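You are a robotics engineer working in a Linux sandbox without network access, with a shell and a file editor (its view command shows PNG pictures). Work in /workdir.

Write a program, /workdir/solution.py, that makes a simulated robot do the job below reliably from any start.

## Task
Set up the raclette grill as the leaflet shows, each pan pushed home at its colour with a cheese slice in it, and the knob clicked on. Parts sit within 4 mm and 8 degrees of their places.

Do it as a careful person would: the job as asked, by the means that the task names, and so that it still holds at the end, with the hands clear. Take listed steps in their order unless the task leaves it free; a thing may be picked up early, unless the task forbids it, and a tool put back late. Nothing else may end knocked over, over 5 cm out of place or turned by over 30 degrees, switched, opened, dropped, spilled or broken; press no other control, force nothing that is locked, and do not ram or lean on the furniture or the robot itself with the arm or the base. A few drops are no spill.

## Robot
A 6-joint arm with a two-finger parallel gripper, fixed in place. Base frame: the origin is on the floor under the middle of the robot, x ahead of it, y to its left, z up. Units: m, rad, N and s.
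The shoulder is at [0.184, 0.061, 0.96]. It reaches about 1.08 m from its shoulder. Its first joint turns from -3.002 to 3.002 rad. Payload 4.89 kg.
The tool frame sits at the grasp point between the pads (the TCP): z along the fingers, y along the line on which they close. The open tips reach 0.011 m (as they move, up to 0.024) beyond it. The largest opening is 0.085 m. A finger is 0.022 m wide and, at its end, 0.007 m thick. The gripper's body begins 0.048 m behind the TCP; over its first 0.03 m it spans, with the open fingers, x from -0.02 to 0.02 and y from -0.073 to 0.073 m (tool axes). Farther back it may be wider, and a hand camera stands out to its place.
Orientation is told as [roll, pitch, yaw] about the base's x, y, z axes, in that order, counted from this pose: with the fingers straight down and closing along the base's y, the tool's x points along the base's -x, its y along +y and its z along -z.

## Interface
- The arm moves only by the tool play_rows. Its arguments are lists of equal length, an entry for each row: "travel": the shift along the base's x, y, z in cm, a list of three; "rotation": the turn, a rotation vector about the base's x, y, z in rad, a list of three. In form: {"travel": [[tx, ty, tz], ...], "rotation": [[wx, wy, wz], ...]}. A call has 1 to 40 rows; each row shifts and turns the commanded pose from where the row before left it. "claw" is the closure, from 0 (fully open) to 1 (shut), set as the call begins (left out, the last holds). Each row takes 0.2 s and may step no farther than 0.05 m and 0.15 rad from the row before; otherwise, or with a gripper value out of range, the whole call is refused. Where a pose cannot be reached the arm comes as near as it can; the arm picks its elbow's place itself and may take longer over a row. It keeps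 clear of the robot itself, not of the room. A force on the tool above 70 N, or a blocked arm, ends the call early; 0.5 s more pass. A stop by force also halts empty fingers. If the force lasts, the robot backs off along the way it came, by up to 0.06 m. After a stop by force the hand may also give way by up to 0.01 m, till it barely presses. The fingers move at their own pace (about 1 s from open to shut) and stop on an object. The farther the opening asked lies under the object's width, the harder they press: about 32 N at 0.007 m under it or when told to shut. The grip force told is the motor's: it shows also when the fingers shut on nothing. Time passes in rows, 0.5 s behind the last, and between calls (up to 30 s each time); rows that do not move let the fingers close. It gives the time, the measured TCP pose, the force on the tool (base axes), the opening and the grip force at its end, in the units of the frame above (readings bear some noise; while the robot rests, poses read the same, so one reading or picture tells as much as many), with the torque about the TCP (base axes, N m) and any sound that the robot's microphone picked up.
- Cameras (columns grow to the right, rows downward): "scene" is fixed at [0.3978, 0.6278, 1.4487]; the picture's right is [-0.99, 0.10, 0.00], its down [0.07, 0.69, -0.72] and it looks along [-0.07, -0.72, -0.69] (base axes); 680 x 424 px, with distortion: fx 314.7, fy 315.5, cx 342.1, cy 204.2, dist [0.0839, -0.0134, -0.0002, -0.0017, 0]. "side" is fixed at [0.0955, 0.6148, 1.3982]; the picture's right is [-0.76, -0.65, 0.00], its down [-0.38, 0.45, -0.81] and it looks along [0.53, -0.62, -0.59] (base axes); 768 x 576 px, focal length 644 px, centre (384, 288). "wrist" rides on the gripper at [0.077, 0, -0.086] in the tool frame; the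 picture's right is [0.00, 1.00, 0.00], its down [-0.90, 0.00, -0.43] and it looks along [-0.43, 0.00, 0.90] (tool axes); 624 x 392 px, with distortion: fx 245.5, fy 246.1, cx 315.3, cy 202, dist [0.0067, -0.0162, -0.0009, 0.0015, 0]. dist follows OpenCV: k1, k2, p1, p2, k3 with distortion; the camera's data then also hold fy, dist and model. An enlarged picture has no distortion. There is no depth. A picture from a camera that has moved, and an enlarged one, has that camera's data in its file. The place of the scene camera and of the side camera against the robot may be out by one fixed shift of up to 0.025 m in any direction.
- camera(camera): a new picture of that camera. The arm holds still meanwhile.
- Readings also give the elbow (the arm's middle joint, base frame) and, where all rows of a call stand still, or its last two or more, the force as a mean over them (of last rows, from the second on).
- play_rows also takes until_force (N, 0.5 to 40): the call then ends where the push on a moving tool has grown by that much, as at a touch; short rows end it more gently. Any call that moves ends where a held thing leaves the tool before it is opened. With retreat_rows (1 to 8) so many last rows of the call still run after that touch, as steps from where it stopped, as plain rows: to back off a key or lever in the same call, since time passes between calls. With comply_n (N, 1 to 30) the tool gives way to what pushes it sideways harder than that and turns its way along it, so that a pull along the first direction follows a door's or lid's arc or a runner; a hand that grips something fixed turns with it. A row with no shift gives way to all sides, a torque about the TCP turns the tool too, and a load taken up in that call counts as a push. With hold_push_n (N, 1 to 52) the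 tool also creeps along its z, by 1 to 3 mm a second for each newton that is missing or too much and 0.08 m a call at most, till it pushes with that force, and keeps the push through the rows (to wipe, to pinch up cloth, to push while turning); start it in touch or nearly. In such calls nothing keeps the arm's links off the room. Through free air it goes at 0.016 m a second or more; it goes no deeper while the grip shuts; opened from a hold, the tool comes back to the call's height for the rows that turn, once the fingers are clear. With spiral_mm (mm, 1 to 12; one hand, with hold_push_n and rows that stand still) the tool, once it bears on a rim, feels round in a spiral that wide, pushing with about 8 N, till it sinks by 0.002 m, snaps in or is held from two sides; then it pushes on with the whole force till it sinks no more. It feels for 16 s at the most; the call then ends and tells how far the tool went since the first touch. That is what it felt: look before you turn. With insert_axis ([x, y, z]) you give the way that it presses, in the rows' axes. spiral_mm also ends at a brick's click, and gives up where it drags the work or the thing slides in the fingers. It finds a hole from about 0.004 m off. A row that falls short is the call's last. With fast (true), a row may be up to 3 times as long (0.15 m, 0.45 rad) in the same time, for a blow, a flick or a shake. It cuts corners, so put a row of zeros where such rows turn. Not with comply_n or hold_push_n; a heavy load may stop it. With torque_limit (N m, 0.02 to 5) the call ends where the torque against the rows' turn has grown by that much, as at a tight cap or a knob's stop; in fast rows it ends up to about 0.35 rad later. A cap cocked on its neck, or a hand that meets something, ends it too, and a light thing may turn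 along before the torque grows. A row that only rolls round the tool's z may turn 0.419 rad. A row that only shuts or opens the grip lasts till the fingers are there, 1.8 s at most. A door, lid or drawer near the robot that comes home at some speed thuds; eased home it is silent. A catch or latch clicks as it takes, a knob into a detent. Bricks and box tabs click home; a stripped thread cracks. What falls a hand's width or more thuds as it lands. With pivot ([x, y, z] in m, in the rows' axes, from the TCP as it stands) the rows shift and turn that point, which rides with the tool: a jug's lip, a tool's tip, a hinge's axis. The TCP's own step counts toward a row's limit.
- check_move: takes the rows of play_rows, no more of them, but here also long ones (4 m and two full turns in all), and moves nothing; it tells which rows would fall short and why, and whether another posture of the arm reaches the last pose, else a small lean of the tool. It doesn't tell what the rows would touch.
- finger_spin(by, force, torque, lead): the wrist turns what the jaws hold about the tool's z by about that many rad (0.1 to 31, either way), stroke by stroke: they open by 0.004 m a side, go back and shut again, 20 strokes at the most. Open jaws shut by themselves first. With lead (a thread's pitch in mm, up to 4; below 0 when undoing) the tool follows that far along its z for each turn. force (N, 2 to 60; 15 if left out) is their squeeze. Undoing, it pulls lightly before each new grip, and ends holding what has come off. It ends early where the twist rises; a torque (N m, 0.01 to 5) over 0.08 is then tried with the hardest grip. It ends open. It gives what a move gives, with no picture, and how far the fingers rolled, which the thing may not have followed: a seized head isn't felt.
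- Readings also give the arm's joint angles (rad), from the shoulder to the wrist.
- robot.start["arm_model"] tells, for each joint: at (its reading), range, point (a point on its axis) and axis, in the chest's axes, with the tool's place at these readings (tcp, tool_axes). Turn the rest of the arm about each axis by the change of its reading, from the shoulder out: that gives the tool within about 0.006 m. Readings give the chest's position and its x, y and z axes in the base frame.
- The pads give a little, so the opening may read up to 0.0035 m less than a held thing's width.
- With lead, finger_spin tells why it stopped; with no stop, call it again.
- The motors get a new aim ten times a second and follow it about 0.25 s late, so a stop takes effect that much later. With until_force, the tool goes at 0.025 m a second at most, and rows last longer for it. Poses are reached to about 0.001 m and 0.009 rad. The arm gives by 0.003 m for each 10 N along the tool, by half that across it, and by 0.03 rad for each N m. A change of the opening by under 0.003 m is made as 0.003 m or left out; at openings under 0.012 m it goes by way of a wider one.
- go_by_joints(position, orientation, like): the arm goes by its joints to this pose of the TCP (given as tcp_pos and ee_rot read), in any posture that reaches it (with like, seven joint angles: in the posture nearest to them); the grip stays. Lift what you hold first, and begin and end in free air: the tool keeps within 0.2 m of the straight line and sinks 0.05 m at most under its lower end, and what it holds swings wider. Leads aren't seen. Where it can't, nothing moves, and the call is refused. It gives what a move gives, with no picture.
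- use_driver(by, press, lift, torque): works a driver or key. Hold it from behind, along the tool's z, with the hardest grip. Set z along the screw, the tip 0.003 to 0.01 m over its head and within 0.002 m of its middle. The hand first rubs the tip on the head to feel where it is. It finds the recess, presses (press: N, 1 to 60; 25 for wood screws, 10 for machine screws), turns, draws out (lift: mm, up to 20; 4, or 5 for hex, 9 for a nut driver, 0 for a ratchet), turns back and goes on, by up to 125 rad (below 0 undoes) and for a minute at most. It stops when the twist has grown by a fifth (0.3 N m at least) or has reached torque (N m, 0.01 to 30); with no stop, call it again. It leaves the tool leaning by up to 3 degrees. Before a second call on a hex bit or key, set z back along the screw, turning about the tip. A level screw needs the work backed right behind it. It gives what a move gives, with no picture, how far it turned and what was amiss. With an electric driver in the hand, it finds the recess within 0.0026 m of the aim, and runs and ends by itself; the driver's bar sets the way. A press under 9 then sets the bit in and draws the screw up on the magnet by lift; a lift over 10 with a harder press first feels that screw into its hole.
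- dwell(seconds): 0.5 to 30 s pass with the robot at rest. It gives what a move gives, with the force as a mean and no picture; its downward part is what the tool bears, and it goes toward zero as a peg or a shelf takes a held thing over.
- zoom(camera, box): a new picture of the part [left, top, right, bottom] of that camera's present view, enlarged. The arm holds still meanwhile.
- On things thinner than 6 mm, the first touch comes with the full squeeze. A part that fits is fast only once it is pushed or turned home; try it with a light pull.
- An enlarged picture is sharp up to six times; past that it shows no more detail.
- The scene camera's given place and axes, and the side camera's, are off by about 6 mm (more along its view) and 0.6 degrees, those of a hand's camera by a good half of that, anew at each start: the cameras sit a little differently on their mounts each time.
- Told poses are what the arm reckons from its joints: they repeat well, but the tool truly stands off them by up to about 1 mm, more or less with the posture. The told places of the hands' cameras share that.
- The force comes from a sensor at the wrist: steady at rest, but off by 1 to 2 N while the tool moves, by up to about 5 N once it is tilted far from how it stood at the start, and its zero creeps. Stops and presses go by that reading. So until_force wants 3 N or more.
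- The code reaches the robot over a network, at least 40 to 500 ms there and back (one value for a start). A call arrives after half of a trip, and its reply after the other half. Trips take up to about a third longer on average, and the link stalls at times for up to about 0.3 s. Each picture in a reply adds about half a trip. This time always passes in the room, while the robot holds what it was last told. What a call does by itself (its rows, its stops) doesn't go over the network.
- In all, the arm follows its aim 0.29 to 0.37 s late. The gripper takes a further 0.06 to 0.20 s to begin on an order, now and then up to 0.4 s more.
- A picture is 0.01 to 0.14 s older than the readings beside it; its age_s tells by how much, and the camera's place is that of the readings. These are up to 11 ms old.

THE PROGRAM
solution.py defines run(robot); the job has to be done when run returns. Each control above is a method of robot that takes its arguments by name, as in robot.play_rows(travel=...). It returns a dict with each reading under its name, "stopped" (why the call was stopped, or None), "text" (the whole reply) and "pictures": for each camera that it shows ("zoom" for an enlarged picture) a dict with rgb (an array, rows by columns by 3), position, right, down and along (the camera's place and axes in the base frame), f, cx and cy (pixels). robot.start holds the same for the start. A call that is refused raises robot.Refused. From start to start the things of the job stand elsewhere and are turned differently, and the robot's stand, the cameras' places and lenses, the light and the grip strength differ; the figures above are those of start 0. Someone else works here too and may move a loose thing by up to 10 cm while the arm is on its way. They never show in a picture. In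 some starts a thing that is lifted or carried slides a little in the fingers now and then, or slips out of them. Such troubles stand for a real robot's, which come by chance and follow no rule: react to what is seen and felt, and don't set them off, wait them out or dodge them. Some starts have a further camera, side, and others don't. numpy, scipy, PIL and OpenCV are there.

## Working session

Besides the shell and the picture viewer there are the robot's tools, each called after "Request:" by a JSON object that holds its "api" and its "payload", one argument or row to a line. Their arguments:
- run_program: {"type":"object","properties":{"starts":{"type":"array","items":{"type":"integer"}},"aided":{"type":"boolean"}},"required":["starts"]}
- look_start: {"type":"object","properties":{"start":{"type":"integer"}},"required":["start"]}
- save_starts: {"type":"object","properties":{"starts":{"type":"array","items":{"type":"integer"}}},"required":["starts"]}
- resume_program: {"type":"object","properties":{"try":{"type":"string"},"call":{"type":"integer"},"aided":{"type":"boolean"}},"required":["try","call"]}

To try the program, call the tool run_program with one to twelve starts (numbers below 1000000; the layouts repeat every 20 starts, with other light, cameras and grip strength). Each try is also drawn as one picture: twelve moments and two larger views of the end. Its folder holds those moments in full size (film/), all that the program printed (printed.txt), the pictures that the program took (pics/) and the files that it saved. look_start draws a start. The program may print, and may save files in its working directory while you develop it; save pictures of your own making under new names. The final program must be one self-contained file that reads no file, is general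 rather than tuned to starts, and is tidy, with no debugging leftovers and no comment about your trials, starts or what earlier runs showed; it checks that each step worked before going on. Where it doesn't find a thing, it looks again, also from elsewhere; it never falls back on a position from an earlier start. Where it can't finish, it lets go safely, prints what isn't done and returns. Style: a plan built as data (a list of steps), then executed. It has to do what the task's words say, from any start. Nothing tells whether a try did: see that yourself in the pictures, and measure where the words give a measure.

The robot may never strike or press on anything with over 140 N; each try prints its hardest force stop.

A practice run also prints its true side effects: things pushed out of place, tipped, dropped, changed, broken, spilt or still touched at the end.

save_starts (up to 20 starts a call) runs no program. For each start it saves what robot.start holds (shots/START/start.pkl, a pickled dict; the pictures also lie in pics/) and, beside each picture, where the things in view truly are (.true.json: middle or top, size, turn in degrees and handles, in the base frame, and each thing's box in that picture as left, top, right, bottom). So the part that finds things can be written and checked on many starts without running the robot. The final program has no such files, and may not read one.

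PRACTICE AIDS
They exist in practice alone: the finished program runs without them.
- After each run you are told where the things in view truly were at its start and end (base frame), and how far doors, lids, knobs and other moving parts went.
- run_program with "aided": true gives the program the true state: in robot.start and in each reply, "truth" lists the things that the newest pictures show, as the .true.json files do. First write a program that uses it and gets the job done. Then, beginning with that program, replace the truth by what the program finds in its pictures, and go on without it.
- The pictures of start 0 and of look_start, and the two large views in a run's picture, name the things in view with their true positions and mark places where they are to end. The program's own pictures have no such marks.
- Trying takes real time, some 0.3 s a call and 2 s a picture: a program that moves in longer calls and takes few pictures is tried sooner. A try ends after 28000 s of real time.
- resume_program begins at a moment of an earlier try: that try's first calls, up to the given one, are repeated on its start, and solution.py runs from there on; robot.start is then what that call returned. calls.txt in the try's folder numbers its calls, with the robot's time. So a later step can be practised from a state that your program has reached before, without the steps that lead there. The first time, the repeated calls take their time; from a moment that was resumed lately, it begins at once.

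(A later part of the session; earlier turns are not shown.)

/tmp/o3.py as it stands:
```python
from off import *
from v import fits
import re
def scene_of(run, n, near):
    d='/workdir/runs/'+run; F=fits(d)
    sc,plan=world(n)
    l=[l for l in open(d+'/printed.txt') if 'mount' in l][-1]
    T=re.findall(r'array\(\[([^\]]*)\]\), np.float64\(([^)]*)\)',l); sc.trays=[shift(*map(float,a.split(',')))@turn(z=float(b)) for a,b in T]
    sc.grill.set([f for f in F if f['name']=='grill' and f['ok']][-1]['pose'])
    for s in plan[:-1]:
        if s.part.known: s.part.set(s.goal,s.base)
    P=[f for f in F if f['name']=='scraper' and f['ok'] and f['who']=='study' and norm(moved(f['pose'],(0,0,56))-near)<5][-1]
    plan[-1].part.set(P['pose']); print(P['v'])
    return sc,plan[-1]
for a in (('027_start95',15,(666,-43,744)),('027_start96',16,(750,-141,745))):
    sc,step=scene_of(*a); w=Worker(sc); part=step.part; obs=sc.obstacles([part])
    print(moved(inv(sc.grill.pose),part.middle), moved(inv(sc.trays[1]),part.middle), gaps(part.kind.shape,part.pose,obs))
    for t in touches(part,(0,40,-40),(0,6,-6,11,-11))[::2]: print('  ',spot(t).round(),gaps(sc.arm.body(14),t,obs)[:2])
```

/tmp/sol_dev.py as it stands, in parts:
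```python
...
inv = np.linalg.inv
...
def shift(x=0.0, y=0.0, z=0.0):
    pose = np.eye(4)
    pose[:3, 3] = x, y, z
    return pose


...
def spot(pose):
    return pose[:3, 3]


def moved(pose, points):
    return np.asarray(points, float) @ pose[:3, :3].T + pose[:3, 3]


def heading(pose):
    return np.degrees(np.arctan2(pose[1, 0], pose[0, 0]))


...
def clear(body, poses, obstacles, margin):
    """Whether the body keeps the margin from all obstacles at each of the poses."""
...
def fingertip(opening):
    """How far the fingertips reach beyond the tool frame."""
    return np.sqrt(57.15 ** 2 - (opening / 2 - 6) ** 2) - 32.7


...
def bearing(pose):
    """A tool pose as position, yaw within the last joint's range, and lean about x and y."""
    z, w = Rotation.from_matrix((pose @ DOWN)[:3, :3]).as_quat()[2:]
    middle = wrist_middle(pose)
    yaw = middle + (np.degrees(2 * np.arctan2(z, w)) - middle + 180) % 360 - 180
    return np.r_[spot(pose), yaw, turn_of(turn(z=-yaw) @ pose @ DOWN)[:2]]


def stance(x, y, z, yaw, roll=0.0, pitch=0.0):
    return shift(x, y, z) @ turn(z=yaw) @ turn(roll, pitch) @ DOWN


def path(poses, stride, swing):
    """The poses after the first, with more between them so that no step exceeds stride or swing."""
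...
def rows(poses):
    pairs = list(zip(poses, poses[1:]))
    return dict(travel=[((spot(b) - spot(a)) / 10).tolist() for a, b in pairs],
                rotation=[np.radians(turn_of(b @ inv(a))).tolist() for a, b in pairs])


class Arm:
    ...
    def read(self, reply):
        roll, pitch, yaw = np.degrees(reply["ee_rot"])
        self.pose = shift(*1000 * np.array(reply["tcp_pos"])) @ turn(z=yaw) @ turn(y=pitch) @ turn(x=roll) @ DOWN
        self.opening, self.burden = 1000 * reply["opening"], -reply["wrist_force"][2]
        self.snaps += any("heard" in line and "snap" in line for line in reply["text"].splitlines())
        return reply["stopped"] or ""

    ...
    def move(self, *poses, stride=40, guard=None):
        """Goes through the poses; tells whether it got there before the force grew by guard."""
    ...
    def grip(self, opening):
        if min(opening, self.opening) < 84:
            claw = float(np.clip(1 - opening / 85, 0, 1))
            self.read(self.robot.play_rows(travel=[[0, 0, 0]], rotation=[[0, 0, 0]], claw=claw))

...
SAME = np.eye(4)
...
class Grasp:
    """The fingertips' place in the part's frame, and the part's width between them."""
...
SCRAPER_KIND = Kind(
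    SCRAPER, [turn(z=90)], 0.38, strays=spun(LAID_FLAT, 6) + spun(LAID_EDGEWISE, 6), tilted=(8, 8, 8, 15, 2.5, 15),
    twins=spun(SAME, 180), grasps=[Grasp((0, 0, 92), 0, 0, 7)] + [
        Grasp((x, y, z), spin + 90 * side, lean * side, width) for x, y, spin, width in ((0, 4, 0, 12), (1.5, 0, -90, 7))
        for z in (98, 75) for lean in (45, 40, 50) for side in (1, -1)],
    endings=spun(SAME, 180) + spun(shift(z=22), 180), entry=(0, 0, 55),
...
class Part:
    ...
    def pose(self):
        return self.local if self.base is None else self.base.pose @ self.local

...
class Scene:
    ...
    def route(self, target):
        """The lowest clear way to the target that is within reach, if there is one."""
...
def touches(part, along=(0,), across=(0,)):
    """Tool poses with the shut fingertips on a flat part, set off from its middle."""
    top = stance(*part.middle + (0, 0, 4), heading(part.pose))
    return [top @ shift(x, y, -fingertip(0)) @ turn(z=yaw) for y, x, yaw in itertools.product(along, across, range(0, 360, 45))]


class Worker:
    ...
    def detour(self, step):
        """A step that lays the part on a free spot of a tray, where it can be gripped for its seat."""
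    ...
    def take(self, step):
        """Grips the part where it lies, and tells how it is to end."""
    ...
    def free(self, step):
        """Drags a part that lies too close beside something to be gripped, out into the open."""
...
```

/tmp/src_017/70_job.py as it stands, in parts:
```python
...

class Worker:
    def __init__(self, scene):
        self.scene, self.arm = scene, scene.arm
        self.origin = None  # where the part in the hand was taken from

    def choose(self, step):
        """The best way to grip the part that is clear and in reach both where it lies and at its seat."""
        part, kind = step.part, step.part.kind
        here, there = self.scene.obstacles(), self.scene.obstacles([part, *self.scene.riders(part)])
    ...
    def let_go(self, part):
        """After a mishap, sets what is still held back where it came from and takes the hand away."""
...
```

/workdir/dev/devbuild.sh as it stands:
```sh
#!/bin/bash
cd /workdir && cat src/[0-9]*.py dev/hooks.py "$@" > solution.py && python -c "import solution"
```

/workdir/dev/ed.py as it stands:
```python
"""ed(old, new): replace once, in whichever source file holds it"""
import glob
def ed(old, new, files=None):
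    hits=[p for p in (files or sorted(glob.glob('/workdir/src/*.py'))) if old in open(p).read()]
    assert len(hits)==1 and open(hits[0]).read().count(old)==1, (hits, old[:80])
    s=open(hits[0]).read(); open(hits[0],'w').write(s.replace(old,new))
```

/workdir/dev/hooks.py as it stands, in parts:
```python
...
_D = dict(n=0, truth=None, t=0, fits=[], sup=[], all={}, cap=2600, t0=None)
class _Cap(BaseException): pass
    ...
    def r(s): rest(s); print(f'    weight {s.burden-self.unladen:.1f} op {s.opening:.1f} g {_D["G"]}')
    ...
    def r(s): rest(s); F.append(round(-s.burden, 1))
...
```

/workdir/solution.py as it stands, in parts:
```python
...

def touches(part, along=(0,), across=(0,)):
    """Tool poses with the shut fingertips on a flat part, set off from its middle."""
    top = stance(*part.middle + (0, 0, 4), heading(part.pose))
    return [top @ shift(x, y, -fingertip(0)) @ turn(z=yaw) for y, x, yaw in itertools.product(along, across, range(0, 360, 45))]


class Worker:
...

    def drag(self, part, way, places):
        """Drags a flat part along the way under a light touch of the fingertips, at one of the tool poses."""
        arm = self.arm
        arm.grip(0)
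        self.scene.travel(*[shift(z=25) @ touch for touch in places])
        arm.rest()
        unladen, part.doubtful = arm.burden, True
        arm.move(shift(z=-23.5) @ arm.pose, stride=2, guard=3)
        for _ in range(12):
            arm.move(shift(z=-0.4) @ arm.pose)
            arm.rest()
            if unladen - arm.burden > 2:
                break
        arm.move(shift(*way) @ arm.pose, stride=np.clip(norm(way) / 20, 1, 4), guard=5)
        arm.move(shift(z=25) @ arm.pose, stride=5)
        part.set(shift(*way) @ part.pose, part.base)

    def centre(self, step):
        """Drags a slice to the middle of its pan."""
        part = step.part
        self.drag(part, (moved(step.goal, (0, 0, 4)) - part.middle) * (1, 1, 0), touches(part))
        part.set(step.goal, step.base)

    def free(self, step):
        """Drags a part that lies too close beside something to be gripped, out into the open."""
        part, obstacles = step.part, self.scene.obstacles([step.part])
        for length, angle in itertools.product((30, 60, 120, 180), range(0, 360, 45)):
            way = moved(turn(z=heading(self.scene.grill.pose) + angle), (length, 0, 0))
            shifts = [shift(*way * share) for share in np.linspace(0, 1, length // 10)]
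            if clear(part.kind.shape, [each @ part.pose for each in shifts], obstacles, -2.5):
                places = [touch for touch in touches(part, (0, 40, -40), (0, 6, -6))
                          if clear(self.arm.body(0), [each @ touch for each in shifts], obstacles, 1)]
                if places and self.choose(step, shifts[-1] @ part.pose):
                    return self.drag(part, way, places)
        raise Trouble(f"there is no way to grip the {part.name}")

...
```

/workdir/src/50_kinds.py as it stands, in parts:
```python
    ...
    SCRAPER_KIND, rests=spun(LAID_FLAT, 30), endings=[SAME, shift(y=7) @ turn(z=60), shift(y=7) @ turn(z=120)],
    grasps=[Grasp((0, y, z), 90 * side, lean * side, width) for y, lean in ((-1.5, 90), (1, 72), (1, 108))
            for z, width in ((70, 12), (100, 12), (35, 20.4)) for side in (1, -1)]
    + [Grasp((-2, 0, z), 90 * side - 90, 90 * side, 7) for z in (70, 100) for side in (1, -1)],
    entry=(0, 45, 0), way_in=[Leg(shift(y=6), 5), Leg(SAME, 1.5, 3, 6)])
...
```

View /workdir/v/a.png

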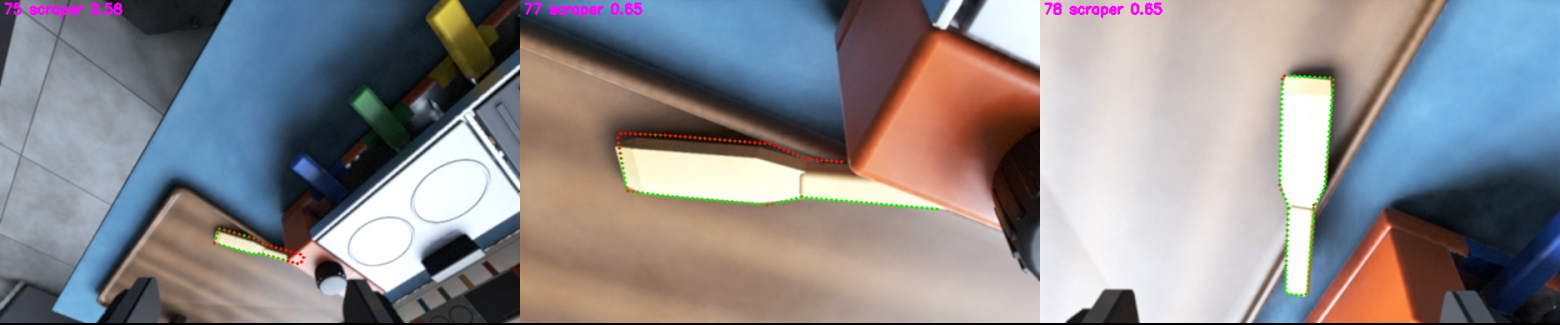

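```bash
cd /workdir; PYTHONPATH=$PYTHONPATH:/workdir/dev python - <<'EOF'
from ed import ed
s=open('src/70_job.py').read()
a=s.index("def touches("); b=s.index("class Worker:")
open('src/70_job.py','w').write(s[:a]+s[b:])
ed('''    def drag(self, part, way, places):
''','''    def touches(self, part, along=(0,), across=(0,)):
        """Tool poses with the shut fingertips on a flat part, set off from its middle along its z axis and sideways."""
        yaws = heading(self.scene.grill.pose) + np.arange(90, 450, 45)
        return [stance(*part.middle + z * part.pose[:3, 2] + (0, 0, 4), yaw) @ shift(x, 0, -fingertip(0))
                for z, x, yaw in itertools.product(along, across, yaws)]

    def drag(self, part, way, places):
''')
ed("* (1, 1, 0), touches(part))","* (1, 1, 0), self.touches(part))")
ed("        for _ in range(12):\n            arm.move(shift(z=-0.4)","        for _ in range(16):\n            arm.move(shift(z=-0.4)")
ed('''            if clear(part.kind.shape, [each @ part.pose for each in shifts], obstacles, -2.5):
                places = [touch for touch in touches(part, (0, 40, -40), (0, 6, -6))
''','''            if clear(part.kind.shape, [shift(z=4) @ each @ part.pose for each in shifts], obstacles, -2.5):
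                places = [touch for touch in self.touches(part, (0, -25, 25, -45, 45), (0, 6, -6))
''')
ed('''    grasps=[Grasp((0, y, z), 90 * side, lean * side, width) for y, lean in ((-1.5, 90), (1, 72), (1, 108))
            for z, width in ((70, 12), (100, 12), (35, 20.4)) for side in (1, -1)]
''','''    grasps=[Grasp((0, y, z), 90 * side, lean * side, width) for y, lean in ((-1.5, 90), (1, 72), (1, 108), (3, 55), (3, 125))
            for z, width in ((70, 12), (100, 12), (35, 20.4), (15, 20.4)) for side in (1, -1)]
''')
EOF
cat > /tmp/o4.py <<'EOF'
exec(open('/tmp/o3.py').read().split('for a in')[0])
import time
for a in (('027_start95',15,(666,-43,744)),('027_start96',16,(750,-141,745)),('030_start123',3,(455,-174,755)),('029_start115',15,(598,-124,751))):
    sc,step=scene_of(*a); w=Worker(sc); part=step.part
    def drag(p,way,places): print('drag',way.round(),len(places))
    w.drag=drag; t=time.process_time()
    aside=w.detour(step); c=w.choose(aside,part.pose); print(c and c[0])
    try: w.free(aside)
    except Trouble as e: print(e)
    print(round(time.process_time()-t,1))
EOF
cd dev; export OMP_NUM_THREADS=1; PYTHONPATH=$PYTHONPATH:/workdir/dev python /tmp/o4.py
cat > x11.py <<'EOF'

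# experiment: after the job, seated scrapers are taken out again and dropped somewhere along their way, time after time
_D['cap'] = 9000
class _Fake(Step):
    kind = replace(SCRAPER_KIND, grasps=SCRAPER_KIND.grasps[:1], endings=[SAME])
    under_way = False
_X = dict(n=0, homes=[])
_co = Worker.carry_out
def _carry_out(self, plan, tries):
    sc, arm = self.scene, self.arm
    if _X['n']: return
    _X['n'] = 1; r = np.random.default_rng(int(arm.lens['rgb'].sum())); homes = [s.part.pose for s in plan[11:]]
    _co(self, [s for s in plan if s.part.name != 'cheese slice'], 5)
    for k in range(30):
        live = [s for s in plan[11:] if s.done]
        if not live or _D['t'] > 4300: break
        step = live[r.integers(len(live))]; part = step.part; H = homes[r.integers(4)]
        fake = _Fake('x', part, sc.grill, inv(sc.grill.pose) @ shift(z=5) @ H)
        try:
            self.take(fake); arm.move(shift(z=55) @ arm.pose, stride=5)
            way = sc.route(min([shift(z=45) @ H @ t @ inv(part.local) for t in part.kind.twins], key=lambda p: abs(bearing(p)[3]-bearing(arm.pose)[3]))); st = path([arm.pose]+way, 25, 6); n = r.integers(2, len(st)-1)
            arm.read(arm.robot.play_rows(**rows(([arm.pose]+st[:n])[:41])))
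        except Exception as e:
            print('    SETUP', repr(e)); self.let_go(step); part.doubtful = True; step.tries = 0; _co(self, [step], 6); continue
        arm.grip(arm.opening+8); arm.grip(0)
        print(f'    DROP {k} at', moved(inv(sc.grill.pose), spot(part.pose)).round(), 'v', _D['n']); self.let_go(step)
        step.tries, step.tried, part.searches = 0, {}, 0; _co(self, [step], 7)
        print('    RESULT', k, 'ok' if step.done else 'FAILED', step.tries)
Worker.carry_out = _carry_out
EOF
cd ..; dev/devbuild.sh dev/x11.py
```

```text
[103, 104]
None
drag [42. 43.  0.] 4
1.8
[103, 104]
None
there is no way to grip the scraper
2.3
[77, 78]
None
drag [  0. -30.   0.] 58
1.3
[121, 122]
None
there is no way to grip the scraper
13.4
```

```bash
cd /workdir; cat dev/x11.py; cat dev/devbuild.sh; wc -l src/*.py solution.py
```

```text
# experiment: after the job, seated scrapers are taken out again and dropped somewhere along their way, time after time
_D['cap'] = 9000
class _Fake(Step):
    kind = replace(SCRAPER_KIND, grasps=SCRAPER_KIND.grasps[:1], endings=[SAME])
    under_way = False
_X = dict(n=0, homes=[])
_co = Worker.carry_out
def _carry_out(self, plan, tries):
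    sc, arm = self.scene, self.arm
    if _X['n']: return
    _X['n'] = 1; r = np.random.default_rng(int(arm.lens['rgb'].sum())); homes = [s.part.pose for s in plan[11:]]
    _co(self, [s for s in plan if s.part.name != 'cheese slice'], 5)
    for k in range(30):
        live = [s for s in plan[11:] if s.done]
        if not live or _D['t'] > 4300: break
        step = live[r.integers(len(live))]; part = step.part; H = homes[r.integers(4)]
        fake = _Fake('x', part, sc.grill, inv(sc.grill.pose) @ shift(z=5) @ H)
        try:
            self.take(fake); arm.move(shift(z=55) @ arm.pose, stride=5)
            way = sc.route(min([shift(z=45) @ H @ t @ inv(part.local) for t in part.kind.twins], key=lambda p: abs(bearing(p)[3]-bearing(arm.pose)[3]))); st = path([arm.pose]+way, 25, 6); n = r.integers(2, len(st)-1)
            arm.read(arm.robot.play_rows(**rows(([arm.pose]+st[:n])[:41])))
        except Exception as e:
            print('    SETUP', repr(e)); self.let_go(step); part.doubtful = True; step.tries = 0; _co(self, [step], 6); continue
        arm.grip(arm.opening+8); arm.grip(0)
        print(f'    DROP {k} at', moved(inv(sc.grill.pose), spot(part.pose)).round(), 'v', _D['n']); self.let_go(step)
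        step.tries, step.tried, part.searches = 0, {}, 0; _co(self, [step], 7)
        print('    RESULT', k, 'ok' if step.done else 'FAILED', step.tries)
Worker.carry_out = _carry_out
#!/bin/bash
cd /workdir && cat src/[0-9]*.py dev/hooks.py "$@" > solution.py && python -c "import solution"
   134 src/10_geometry.py
    79 src/20_shapes.py
   279 src/30_vision.py
   132 src/40_arm.py
   158 src/50_kinds.py
   309 src/60_scene.py
   345 src/70_job.py
  1591 solution.py
  3027 total
```

```bash
cd /workdir; cat src/70_job.py; cat src/50_kinds.py
```

```text
# ---------------------------------------------------------------- the job

TRIES = (5, 9)  # for each step: before the next is taken up, and in all
HOVER = 70
SOFT_SQUEEZE = 4.5
PLAINEST_FIRST = ("pan", "pancake plate", "ribbed plate", "slice", "scraper", "knob")  # the order of finding
NUDGES = [shift(x, y) for x, y in ((0, 0), (0, 0), (2, 0), (-2, 0), (0, 2), (0, -2))]


@dataclass(eq=False)
class Step:
    """Bring the part to its seat on the base."""
    words: str
    part: Part
    base: Part
    seat: np.ndarray
    look_first: bool = False  # the base can't be seen once the part is in hand
    aside: bool = False       # the seat is only a place from which to grip the part anew
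    tries: int = 0
    tried: dict = field(default_factory=dict)  # the grasp and ending of each try

    @property
    def kind(self):
        return self.part.kind.aside if self.aside else self.part.kind

    @property
    def goal(self):
        return self.base.pose @ self.seat

    @property
    def errors(self):
        return [inv(self.goal) @ self.part.pose @ twin for twin in self.part.kind.twins]

    @property
    def done(self):
        """Whether the part was seen at its seat. Once more can't well be done, what the task allows is good enough."""
        if self.part.doubtful or not (self.part.known and self.base.known):
            return False
        strict = self.tries < TRIES[0] and self.base.base is None
        distance, angle = self.kind.tolerance if strict else np.maximum(self.kind.tolerance, ALLOWED)
        return any(norm(spot(error)) < distance and norm(turn_of(error)) < angle and slant(error[:3, 2]) < ALLOWED[1]
                   for error in self.errors)

    @property
    def under_way(self):
        """Whether the part lies in its lane or pan, so that it only has to be slid to its seat."""
        return any((abs(spot(error)) < self.kind.leeway).all() and norm(turn_of(error)) < 15 for error in self.errors)


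def lane_colours(views, grill):
    """The colours of the tabs before the lanes, from the slot end on."""
    def likeness(colour, x):
        tab = moved(grill, [(x + dx, y, z) for dx in (-12, 0, 12) for y, z in ((-56, 13), (-53, 20))])
        return sum(sample(view.map(colour), view.project(tab)).sum() for view in views)

    return max(itertools.permutations(PAN_COLOURS), key=lambda order: sum(map(likeness, order, LANES)))


def make_plan(grill, colours):
    """The leaflet's steps. The heating rods bar the way to a pan that is home, so each gets its slice first."""
    plan = []
    for colour, x in reversed(list(zip(colours, LANES))):
        part = Part(f"{colour} pan", pan_kind(colour))
        plan += [Step(f"lay a slice in the {part.name}", Part("cheese slice", SLICE_KIND), part, shift(0, BOWL, 4)),
                 Step(f"push the {part.name} home", part, grill, shift(x, -BOWL, 20), look_first=True)]
    for name, shape, side in (("ribbed plate", RIBBED, -1), ("pancake plate", PANCAKE, 1)):
        plan += [Step(f"set the {name} on", Part(name, plate_kind(shape, side)), grill, shift(69 * side, 0, 74))]
    plan += [Step("click the knob on", Part("knob", KNOB_KIND), grill, shift(*SHAFT, 79))]
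    return plan + [Step(f"stand scraper {n} in its slot", Part("scraper", SCRAPER_KIND), grill, shift(*slot, 40) @ turn(z=90))
                   for n, slot in enumerate(SLOTS, 1)]


class Worker:
    def __init__(self, scene):
        self.scene, self.arm = scene, scene.arm
        self.part, self.grasp, self.origin = None, None, None  # what was gripped last, how, and where
        self.unladen, self.arm.still_holds = 0, self.holds

    def choose(self, step, pose):
        """The best way, if any, to grip the part that is clear and well in reach both at the pose and at its seat."""
        part, kind, sliding = step.part, step.kind, step.under_way
        here, there = self.scene.obstacles(), self.scene.obstacles([part, *self.scene.riders(part)])
        earlier, options = [choice for number, choice in step.tried.items() if number < step.tries], []
        for (rank, grasp), twin, ending in itertools.product(enumerate(kind.grasps), kind.twins, kind.endings):
            pick, put = pose @ twin @ grasp.tool, step.goal @ shift(y=-grasp.short) @ ending @ grasp.tool
            leans = [slant(-tool[:3, 2]) for tool in (pick, put)]
            twists = [abs(bearing(tool)[3] - wrist_middle(tool)) for tool in (pick, put)]
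            if max(leans) < 52 and max(twists) < 160 and not (sliding and grasp.short):
                swing = abs(bearing(pick)[3] - bearing(put)[3])
                repeats = sum(1 + (ending is ended) for used, ended in earlier if grasp is used)
                cost = 30 * rank + 20 * repeats + sum(leans) / 2 + 2 * ending[2, 3] + (swing + sum(twists)) / 20
                options.append((cost, grasp, twin, ending, pick, put))
        for _, grasp, twin, ending, pick, put in sorted(options, key=lambda option: option[0]):
            entry = step.goal @ shift(*kind.entry) @ ending @ grasp.tool
            way = [shift(z=HOVER) @ pick, shift(5, 0, 20) @ entry, shift(-5) @ entry, at_height(entry, put[2, 3])]
            for spare in (16, 7):
                if clear(self.arm.body(grasp.width + spare), [shift(z=z) @ pick for z in (0, 15, 30, 50)], here, 0.2):
                    if (clear(self.arm.body(grasp.width + 6), [put], there, 0.2)
                            and clear(self.arm.body(grasp.width), [entry] * (not sliding), there, 3) and self.arm.reaches(
                            [shift(5, 0, HOVER) @ pick, shift(-5) @ pick, *([] if sliding else way), put])):
                        return grasp, twin, ending, spare
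                    break
        return None

    def detour(self, step):
        """A step that lays the part on a free spot of a tray, where it can be gripped for its seat."""
        part, obstacles = step.part, self.scene.obstacles([step.part])
        for y, pose, rest in itertools.product((0, 50, -50), self.scene.trays, part.kind.aside.rests):
            tray = Part("tray", TRAY_KIND)
            tray.set(pose)
            aside = Step(step.words, part, tray, shift(0, y, 6) @ rest, aside=True)
            if clear(part.kind.shape, [shift(z=7) @ aside.goal], obstacles, 6) and self.choose(step, aside.goal):
                return aside
        raise Trouble(f"there is no room to lay the {part.name} aside")

    def take(self, step):
        """Grips the part where it lies, and tells how it is to end."""
        arm, scene, part, kind = self.arm, self.scene, step.part, step.kind
        arm.grip(85)
        for _ in range(3):
            if not (choice := self.choose(step, part.pose)):
                raise Trouble(f"there is no way to grip the {part.name}")
            grasp, twin, ending, spare = choice
            step.tried[step.tries] = grasp, ending
            expected, part.doubtful = part.pose, True
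            scene.travel(*[shift(z=HOVER + more) @ part.pose @ twin @ grasp.tool for more in (0, 40)])
            if not scene.refit(part, [arm.view(part.surround(12))], NEARLY):
                raise Trouble(f"the {part.name} is not where it was")
            if apart(kind.shape, expected, part.pose) < 3:
                break
        part.set(part.pose @ twin, part.base)
        pick, self.unladen = part.pose @ grasp.tool, arm.burden
        arm.grip(grasp.width + spare)
        arm.move(shift(z=35) @ pick)
        if not self.ease([(shift(z=4) @ pick, Leg(SAME, 5)), (pick, Leg(SAME, 2, 4, 2.5))]):
            raise Trouble(f"the fingers met something beside the {part.name}")
        arm.grip(grasp.width - SOFT_SQUEEZE if kind.soft else 0)
        self.part, self.grasp, self.origin = part, grasp, part.pose
        if not self.gripping():
            raise Trouble(f"the fingers missed the {part.name}")
        off = inv(arm.pose) @ pick
        part.set(arm.pose @ shift(*spot(off) * (1, 0, 1)) @ turn(y=turn_of(off)[1]) @ inv(grasp.tool), arm)
        for rider in scene.riders(part):
            rider.doubtful = True
        return ending

    def lift(self, part):
        """Lifts the part a little, makes sure by its weight that nothing comes along, and takes it out."""
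        arm, kind = self.arm, part.kind
        free = arm.move(shift(z=8) @ arm.pose, stride=3, guard=8)
        arm.rest()
        if not free or arm.burden - self.unladen > kind.weight + 1.5:
            raise Trouble(f"the {part.name} is stuck")
        part.laid_out = False
        out = shift(z=kind.lift - 8) @ part.pose
        if kind.way_home and not clear(kind.shape, [out], solids([(GRILL, self.scene.grill.pose)]), 1):
            out = part.pose @ shift(y=-kind.leeway[1])
        if not arm.move(out @ inv(part.local), stride=5, guard=8):
            raise Trouble(f"the {part.name} is caught")

    def ease(self, legs):
        """Goes along (tool pose, leg) pairs and tells whether it came to the end; if not, it backs out."""
        lack, trail = np.zeros(3), []
        for target, leg in legs:
            trail.append(self.arm.pose)
            if not self.arm.move(shift(*lack) @ target, stride=leg.stride, guard=leg.guard):
                short = spot(self.arm.pose) - spot(target) - lack
                if norm(short) > leg.slack:
                    self.arm.move(*reversed(trail), stride=5, guard=10)
                    return False
                lack[2] += short[2]
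        return True

    def gripping(self):
        """Whether the fingers stand as they would on the part. Soft cheese gives way to any opening."""
        self.arm.rest()
        excess = self.arm.opening - self.grasp.width
        return excess < 2 and (excess > -4 or self.part.kind.soft)

    def holds(self):
        """Whether the part is still in the fingers. For cheese a picture tells, and also how it has slid."""
        arm, part = self.arm, self.part
        if part is None or part.base is not arm or not self.gripping():
            return False
        return not part.kind.soft or self.scene.refit(part, [arm.view(part.surround(12))], *SLID, frame=arm.pads, credit=10)

    def carry(self, step):
        """Takes the part up, lines it up by picture, eases it in and lets it go."""
        arm, scene, part, kind = self.arm, self.scene, step.part, step.kind
        ending = self.take(step)
        self.lift(part)

        def tool(offset):
            return step.goal @ offset @ ending @ inv(part.local)

        legs = [*kind.way_in, *([] if self.grasp.short else kind.way_home)]
        for nudge in NUDGES:
            scene.travel(tool(shift(*kind.entry)))
            if not self.holds():
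                raise Trouble(f"the {part.name} is no longer in the fingers")
            if not scene.refit(step.base, [arm.view(patch(spot(step.goal), 80, 80))], STEADY, NEARLY, credit=20):
                raise Trouble(f"the {step.base.name} is not where it was")
            entry = tool(nudge @ shift(*kind.entry))
            arm.move(entry, stride=10)
            if self.ease([(tool(nudge @ leg.end), leg) for leg in legs]):
                if not kind.clicks or arm.click():
                    return self.leave(step)
                if not arm.move(entry, stride=5, guard=8):
                    raise Trouble(f"the {part.name} is caught")
        raise Trouble(f"the {part.name} does not go in")

    def slide(self, step):
        """Slides a pan home that lies in its lane."""
        self.take(step)
        if not self.ease([(step.goal @ leg.end @ inv(step.part.local), leg) for leg in step.part.kind.way_home]):
            raise Trouble(f"the {step.part.name} does not go home")
        self.leave(step)

    def touches(self, part, along=(0,), across=(0,)):
        """Tool poses with the shut fingertips on a flat part, set off from its middle along its z axis and sideways."""
        yaws = heading(self.scene.grill.pose) + np.arange(90, 450, 45)
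        return [stance(*part.middle + z * part.pose[:3, 2] + (0, 0, 4), yaw) @ shift(x, 0, -fingertip(0))
                for z, x, yaw in itertools.product(along, across, yaws)]

    def drag(self, part, way, places):
        """Drags a flat part along the way under a light touch of the fingertips, at one of the tool poses."""
        arm = self.arm
        arm.grip(0)
        self.scene.travel(*[shift(z=25) @ touch for touch in places])
        arm.rest()
        unladen, part.doubtful = arm.burden, True
        arm.move(shift(z=-23.5) @ arm.pose, stride=2, guard=3)
        for _ in range(16):
            arm.move(shift(z=-0.4) @ arm.pose)
            arm.rest()
            if unladen - arm.burden > 2:
                break
        arm.move(shift(*way) @ arm.pose, stride=np.clip(norm(way) / 20, 1, 4), guard=5)
        arm.move(shift(z=25) @ arm.pose, stride=5)
        part.set(shift(*way) @ part.pose, part.base)

    def centre(self, step):
        """Drags a slice to the middle of its pan."""
        part = step.part
        self.drag(part, (moved(step.goal, (0, 0, 4)) - part.middle) * (1, 1, 0), self.touches(part))
        part.set(step.goal, step.base)

    def free(self, step):
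        """Drags a part that lies too close beside something to be gripped, out into the open."""
        part, obstacles = step.part, self.scene.obstacles([step.part])
        for length, angle in itertools.product((30, 60, 120, 180), range(0, 360, 45)):
            way = moved(turn(z=heading(self.scene.grill.pose) + angle), (length, 0, 0))
            shifts = [shift(*way * share) for share in np.linspace(0, 1, length // 10)]
            if clear(part.kind.shape, [shift(z=4) @ each @ part.pose for each in shifts], obstacles, -2.5):
                places = [touch for touch in self.touches(part, (0, -25, 25, -45, 45), (0, 6, -6))
                          if clear(self.arm.body(0), [each @ touch for each in shifts], obstacles, 1)]
                if places and self.choose(step, shifts[-1] @ part.pose):
                    return self.drag(part, way, places)
        raise Trouble(f"there is no way to grip the {part.name}")

    def leave(self, step):
        step.part.set(step.goal @ shift(y=-self.grasp.short), step.base)
        self.release()

    def release(self):
        self.arm.grip(self.arm.opening + 12)
        self.arm.move(shift(z=35) @ self.arm.pose, stride=10)

    def let_go(self, step):
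        """After a mishap, sets what is still held back where it came from, or else straight down."""
        arm, part = self.arm, self.part
        if self.holds():
            rest = self.origin @ inv(part.local)
            try:
                if norm(spot(arm.pose) - spot(rest)) > part.kind.lift + 1:
                    self.scene.travel(shift(z=part.kind.lift) @ rest)
            except Trouble:
                rest = shift(z=self.scene.table[2, 3] - part.surround(0)[:, 2].min()) @ arm.pose
            with suppress(Trouble):
                if not any(self.ease([(nudge @ rest, Leg(SAME, 2, 3, 6))]) for nudge in NUDGES[1:]):
                    arm.move(rest, stride=2, guard=3)
        if part is not None and part.base is arm:
            self.settle(step)
        with suppress(Trouble):
            self.release()

    def settle(self, step):
        """Supposes that a part which has left the fingers lies straight below: at its seat, at its origin, or lost."""
        part = step.part
        for pose, base in ((self.origin, None), (step.goal, step.base)):
            if norm((spot(part.pose) - spot(pose))[:2]) < 15 and not part.laid_out:
                return part.set(pose, base)
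        part.set(shift(z=self.scene.table[2, 3] - part.surround(0)[:, 2].min()) @ part.pose)
        self.scene.lose(part)

    def advance(self, step):
        """Makes the move that brings the part nearer to its seat."""
        part = step.part
        if step.under_way:
            return self.centre(step) if part.kind.soft else self.slide(step)
        if not part.kind.aside or self.choose(step, part.pose):
            return self.carry(step)
        aside = self.detour(step)
        return self.carry(aside) if self.choose(aside, part.pose) else self.free(aside)

    def attempt(self, step):
        """One try at a step: makes sure of where things are, moves the part if need be, and checks it."""
        scene, part = self.scene, step.part
        step.base.doubtful |= step.look_first
        try:
            for thing in (scene.grill, step.base, part):
                scene.locate(thing)
            if not step.done:
                self.advance(step)
                scene.locate(part)
        except Trouble as trouble:
            print(f"To {step.words}: {trouble}.")
            self.let_go(step)
            step.base.doubtful = True
        step.tries += 1

    def carry_out(self, plan, tries):
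        while step := next((step for step in plan if not step.done and step.tries < tries), None):
            self.attempt(step)


def run(robot):
    scene = Scene(Arm(robot))
    try:
        plan = make_plan(scene.grill, lane_colours(scene.survey(), scene.grill.pose))
        scene.parts = [step.part for name in PLAINEST_FIRST for step in plan if step.part.name.endswith(name)]
        scene.take_stock()
    except Trouble as trouble:
        print(f"Nothing is done: {trouble}.")
        return
    worker = Worker(scene)
    worker.carry_out(plan, TRIES[0])
    with suppress(Trouble):
        scene.inspect()
    worker.carry_out(plan, TRIES[1])
    with suppress(Trouble):
        scene.travel(*[stance(500, y, scene.table[2, 3] + 330, 0) for y in (0, -200)])
    for step in plan:
        if not step.done:
            print(f"Not done: {step.words}.")
# ---------------------------------------------------------------- how each kind of part is handled

SAME = np.eye(4)
ALLOWED = (3.6, 7)  # a little inside the 4 mm and 8 degrees that the task allows

# How far a pose may be out, along and about x, y and z.
STEADY = (1, 1, 0.02, 0.02, 0.02, 0.4)
NEARLY = (4, 4, 0.1, 0.02, 0.02, 1)
LEVEL = (8, 8, 0.5, 0.02, 0.02, 20)
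SEATED = (3, 3, 2, 2, 2, 2.5)
TILTED = (8, 8, 8, 15, 15, 15)
SLID = [(1, 0.7, 1.5, 0.02, 2, 0.02), (1, 0.7, 5, 0.02, 10, 0.02)]  # down and round between pads that close along y


def spun(pose, step, span=360):
    return [turn(z=angle) @ pose for angle in np.arange(0, span, step)]


@dataclass
class Grasp:
    """The fingertips' place in the part's frame, and the part's width between them."""
    tip: tuple
    spin: float
    lean: float
    width: float
    short: float = 0  # how far before its seat the part has to be let go, lest the hand meet the grill

    @property
    def tool(self):
        return stance(*self.tip, self.spin, 0, self.lean) @ shift(z=-fingertip(self.width))


@dataclass
class Leg:
    """A guarded stretch of the way in. A touch within slack of its end counts as getting there."""
    end: np.ndarray
    stride: float
    guard: float = 4
    slack: float = 1


@dataclass
class Kind:
    shape: list
    rests: list                # poses on level ground as it is laid out
    least_support: float
    strays: list = ()          # further poses on level ground, once it has fallen or been moved
    tilted: tuple = TILTED     # how far it may lie off those poses, where it has come to rest on something
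    twins: list = (SAME,)      # turns that leave it looking the same
    grasps: list = ()          # the best first
    endings: list = (SAME,)    # poses against its seat at which it may be let go
    entry: tuple = (0, 0, 45)  # where it is lined up, from that ending
    way_in: list = ()
    way_home: list = ()        # the rest of the way, along a lane in which it can also be gripped anew
    leeway: tuple = (0, 0, 0)  # from how far off its seat it is slid there instead of lifted
    tolerance: tuple = ALLOWED
    weight: float = 0.3
    lift: float = 30
    soft: bool = False
    clicks: bool = False
    holder: list = ()
    grain: float = 3           # the step in which it is searched for
    aside: "Kind" = None       # how it is laid on a tray, where it lies so that it can't be gripped for its seat


def pan_kind(colour):
    """A pan is set down in the mouth of its lane and slid home between the pointed dividers."""
    return Kind(
        pan(colour), spun(SAME, 10), 0.48,
        grasps=[Grasp((0, y, z + higher), 90, lean, 16, short) for higher in (0, 5)
                for z, short, leans in ((5, 0, (14, 0, -15)), (7.5, 32, (25, 32))) for y in (-55, -35) for lean in leans],
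        entry=(0, -102, 28),
        way_in=[Leg(shift(0, -79, 28), 3, 3), Leg(shift(0, -79, 0), 2, 5, 27), Leg(shift(0, -32, 1), 4, 6)],
        way_home=[Leg(shift(0, -5, 1), 4, 6), Leg(shift(0, 0, 0.5), 1, 4, 5)],
        leeway=(6, 100, 3), tolerance=(2.5, 3), weight=1.4)


def plate_kind(shape, side):
    """A plate is set down on its outer back corner, slid against the two walls there, and levelled."""
    def tipped(x, y, z, outward, backward):
        corner = np.array([67 * side, 52, 0])
        return shift(x * side, y, z) @ shift(*corner) @ turn(-backward, outward * side) @ shift(*-corner)

    return Kind(
        shape, spun(SAME, 10), 0.42,
        grasps=[Grasp((0, 45, 11), spin, lean, 12) for lean in (0, 15, -15) for spin in (0, 180)],
        way_in=[Leg(tipped(-3, -3, 12, 3.5, 4), 5), Leg(tipped(-3, -3, -1.5, 3.5, 4), 1.5, 3, 9),
                *[Leg(tipped(x, y, -0.7, outward, backward), 2, 12, 5) for x, y, outward, backward in (
                    (1.7, -3, 3.5, 4), (1.7, -3, 0, 4), (1.2, 1.7, 0, 4), (0.8, 1.2, 0, 0))]],
        tolerance=(3.6, 3), weight=2.7, grain=6)


ON_EDGE = shift(0, 4, 25) @ turn(x=90)
SLICE_KIND = Kind(
    SLICE, [turn(z=angle) @ ON_EDGE for angle in (75, 90, 105)], 0.48, strays=spun(SAME, 15, 90) + spun(ON_EDGE, 15, 180),
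    twins=spun(SAME, 90) + spun(shift(z=8) @ turn(y=180), 90),
    grasps=[Grasp((0, 11, z), 90 * side, lean * side, 50) for z, lean in ((4, 60), (4.5, 25), (1.5, 0)) for side in (1, -1)],
    endings=spun(shift(0, -24.2, 1.5) @ turn(x=25) @ shift(0, 25, 0), 90), entry=(0, 0, 35),
    way_in=[Leg(shift(z=4), 5), Leg(SAME, 1.5, 3, 3)], leeway=(12, 12, 7), tolerance=(2.3, 7), soft=True, holder=SLICE_HOLDER)
KNOB_KIND = Kind(
    KNOB, [SAME], 0.38, twins=spun(SAME, 90),
    grasps=[Grasp((0, 0, z), spin, lean, 27.5) for z, lean in ((9, 0), (12, 20)) for spin in (0, 45)], endings=spun(SAME, 90),
    way_in=[Leg(shift(z=16), 5), Leg(shift(z=8), 1.5, 3, 8)], tolerance=(3.6, 90), clicks=True)
LAID_FLAT = shift(0, 56, 3.6) @ turn(x=90)
LAID_EDGEWISE = shift(0, 56, 13.3) @ turn(x=93.7) @ turn(z=90)
SCRAPER_KIND = Kind(
    SCRAPER, [turn(z=90)], 0.38, strays=spun(LAID_FLAT, 6) + spun(LAID_EDGEWISE, 6), tilted=(8, 8, 8, 15, 2.5, 15),
    twins=spun(SAME, 180), grasps=[Grasp((0, 0, 92), 0, 0, 7)] + [
        Grasp((x, y, z), spin + 90 * side, lean * side, width) for x, y, spin, width in ((0, 4, 0, 12), (1.5, 0, -90, 7))
        for z in (98, 75) for lean in (45, 40, 50) for side in (1, -1)],
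    endings=spun(SAME, 180) + spun(shift(z=22), 180), entry=(0, 0, 55),
    way_in=[Leg(shift(z=7), 3), Leg(shift(z=-0.7), 1.5, 3, 8)], lift=45, holder=SCRAPER_HOLDER)
SCRAPER_KIND.aside = replace(  # one that is taken up edgewise is let go askew, so that it topples flat
    SCRAPER_KIND, rests=spun(LAID_FLAT, 30), endings=[SAME, shift(y=7) @ turn(z=60), shift(y=7) @ turn(z=120)],
    grasps=[Grasp((0, y, z), 90 * side, lean * side, width) for y, lean in ((-1.5, 90), (1, 72), (1, 108), (3, 55), (3, 125))
            for z, width in ((70, 12), (100, 12), (35, 20.4), (15, 20.4)) for side in (1, -1)]
    + [Grasp((-2, 0, z), 90 * side - 90, 90 * side, 7) for z in (70, 100) for side in (1, -1)],
    entry=(0, 45, 0), way_in=[Leg(shift(y=6), 5), Leg(SAME, 1.5, 3, 6)])
GRILL_KIND = Kind(GRILL, [turn(z=angle) for angle in range(-130, -49, 5)], 0.55, grain=8)
TRAY_KIND = Kind(TRAY, [turn(z=angle) for angle in range(-25, 26, 5)], 0.4, grain=8)


class Part:
    """A thing whose pose is kept against what bears it: the hand, the grill, a pan, or else the room."""

    def __init__(self, name, kind):
        self.name, self.kind, self.base, self.local = name, kind, None, None
        self.doubtful, self.laid_out, self.searches = True, True, 0

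    @property
    def known(self):
        return self.local is not None and (not isinstance(self.base, Part) or self.base.known)

    @property
    def pose(self):
        return self.local if self.base is None else self.base.pose @ self.local

    @property
    def shape(self):
        """Soft cheese narrows to the opening of the fingers."""
        return cheese(self.base.opening) if self.kind.soft and isinstance(self.base, Arm) else self.kind.shape

    @property
    def middle(self):
        points = np.vstack([solid.points for solid in self.kind.shape])
        return moved(self.pose, (points.min(axis=0) + points.max(axis=0)) / 2)

    def set(self, pose, base=None):
        self.base, self.local = base, pose if base is None else inv(base.pose) @ pose

    def rides(self, base):
        return self.base is base or isinstance(self.base, Part) and self.base.rides(base)

    def surround(self, margin):
        points = np.vstack([moved(self.pose, solid.points) for solid in self.kind.shape])
        return np.vstack([points + margin * step for step in np.r_[np.eye(3), -np.eye(3)]])
```

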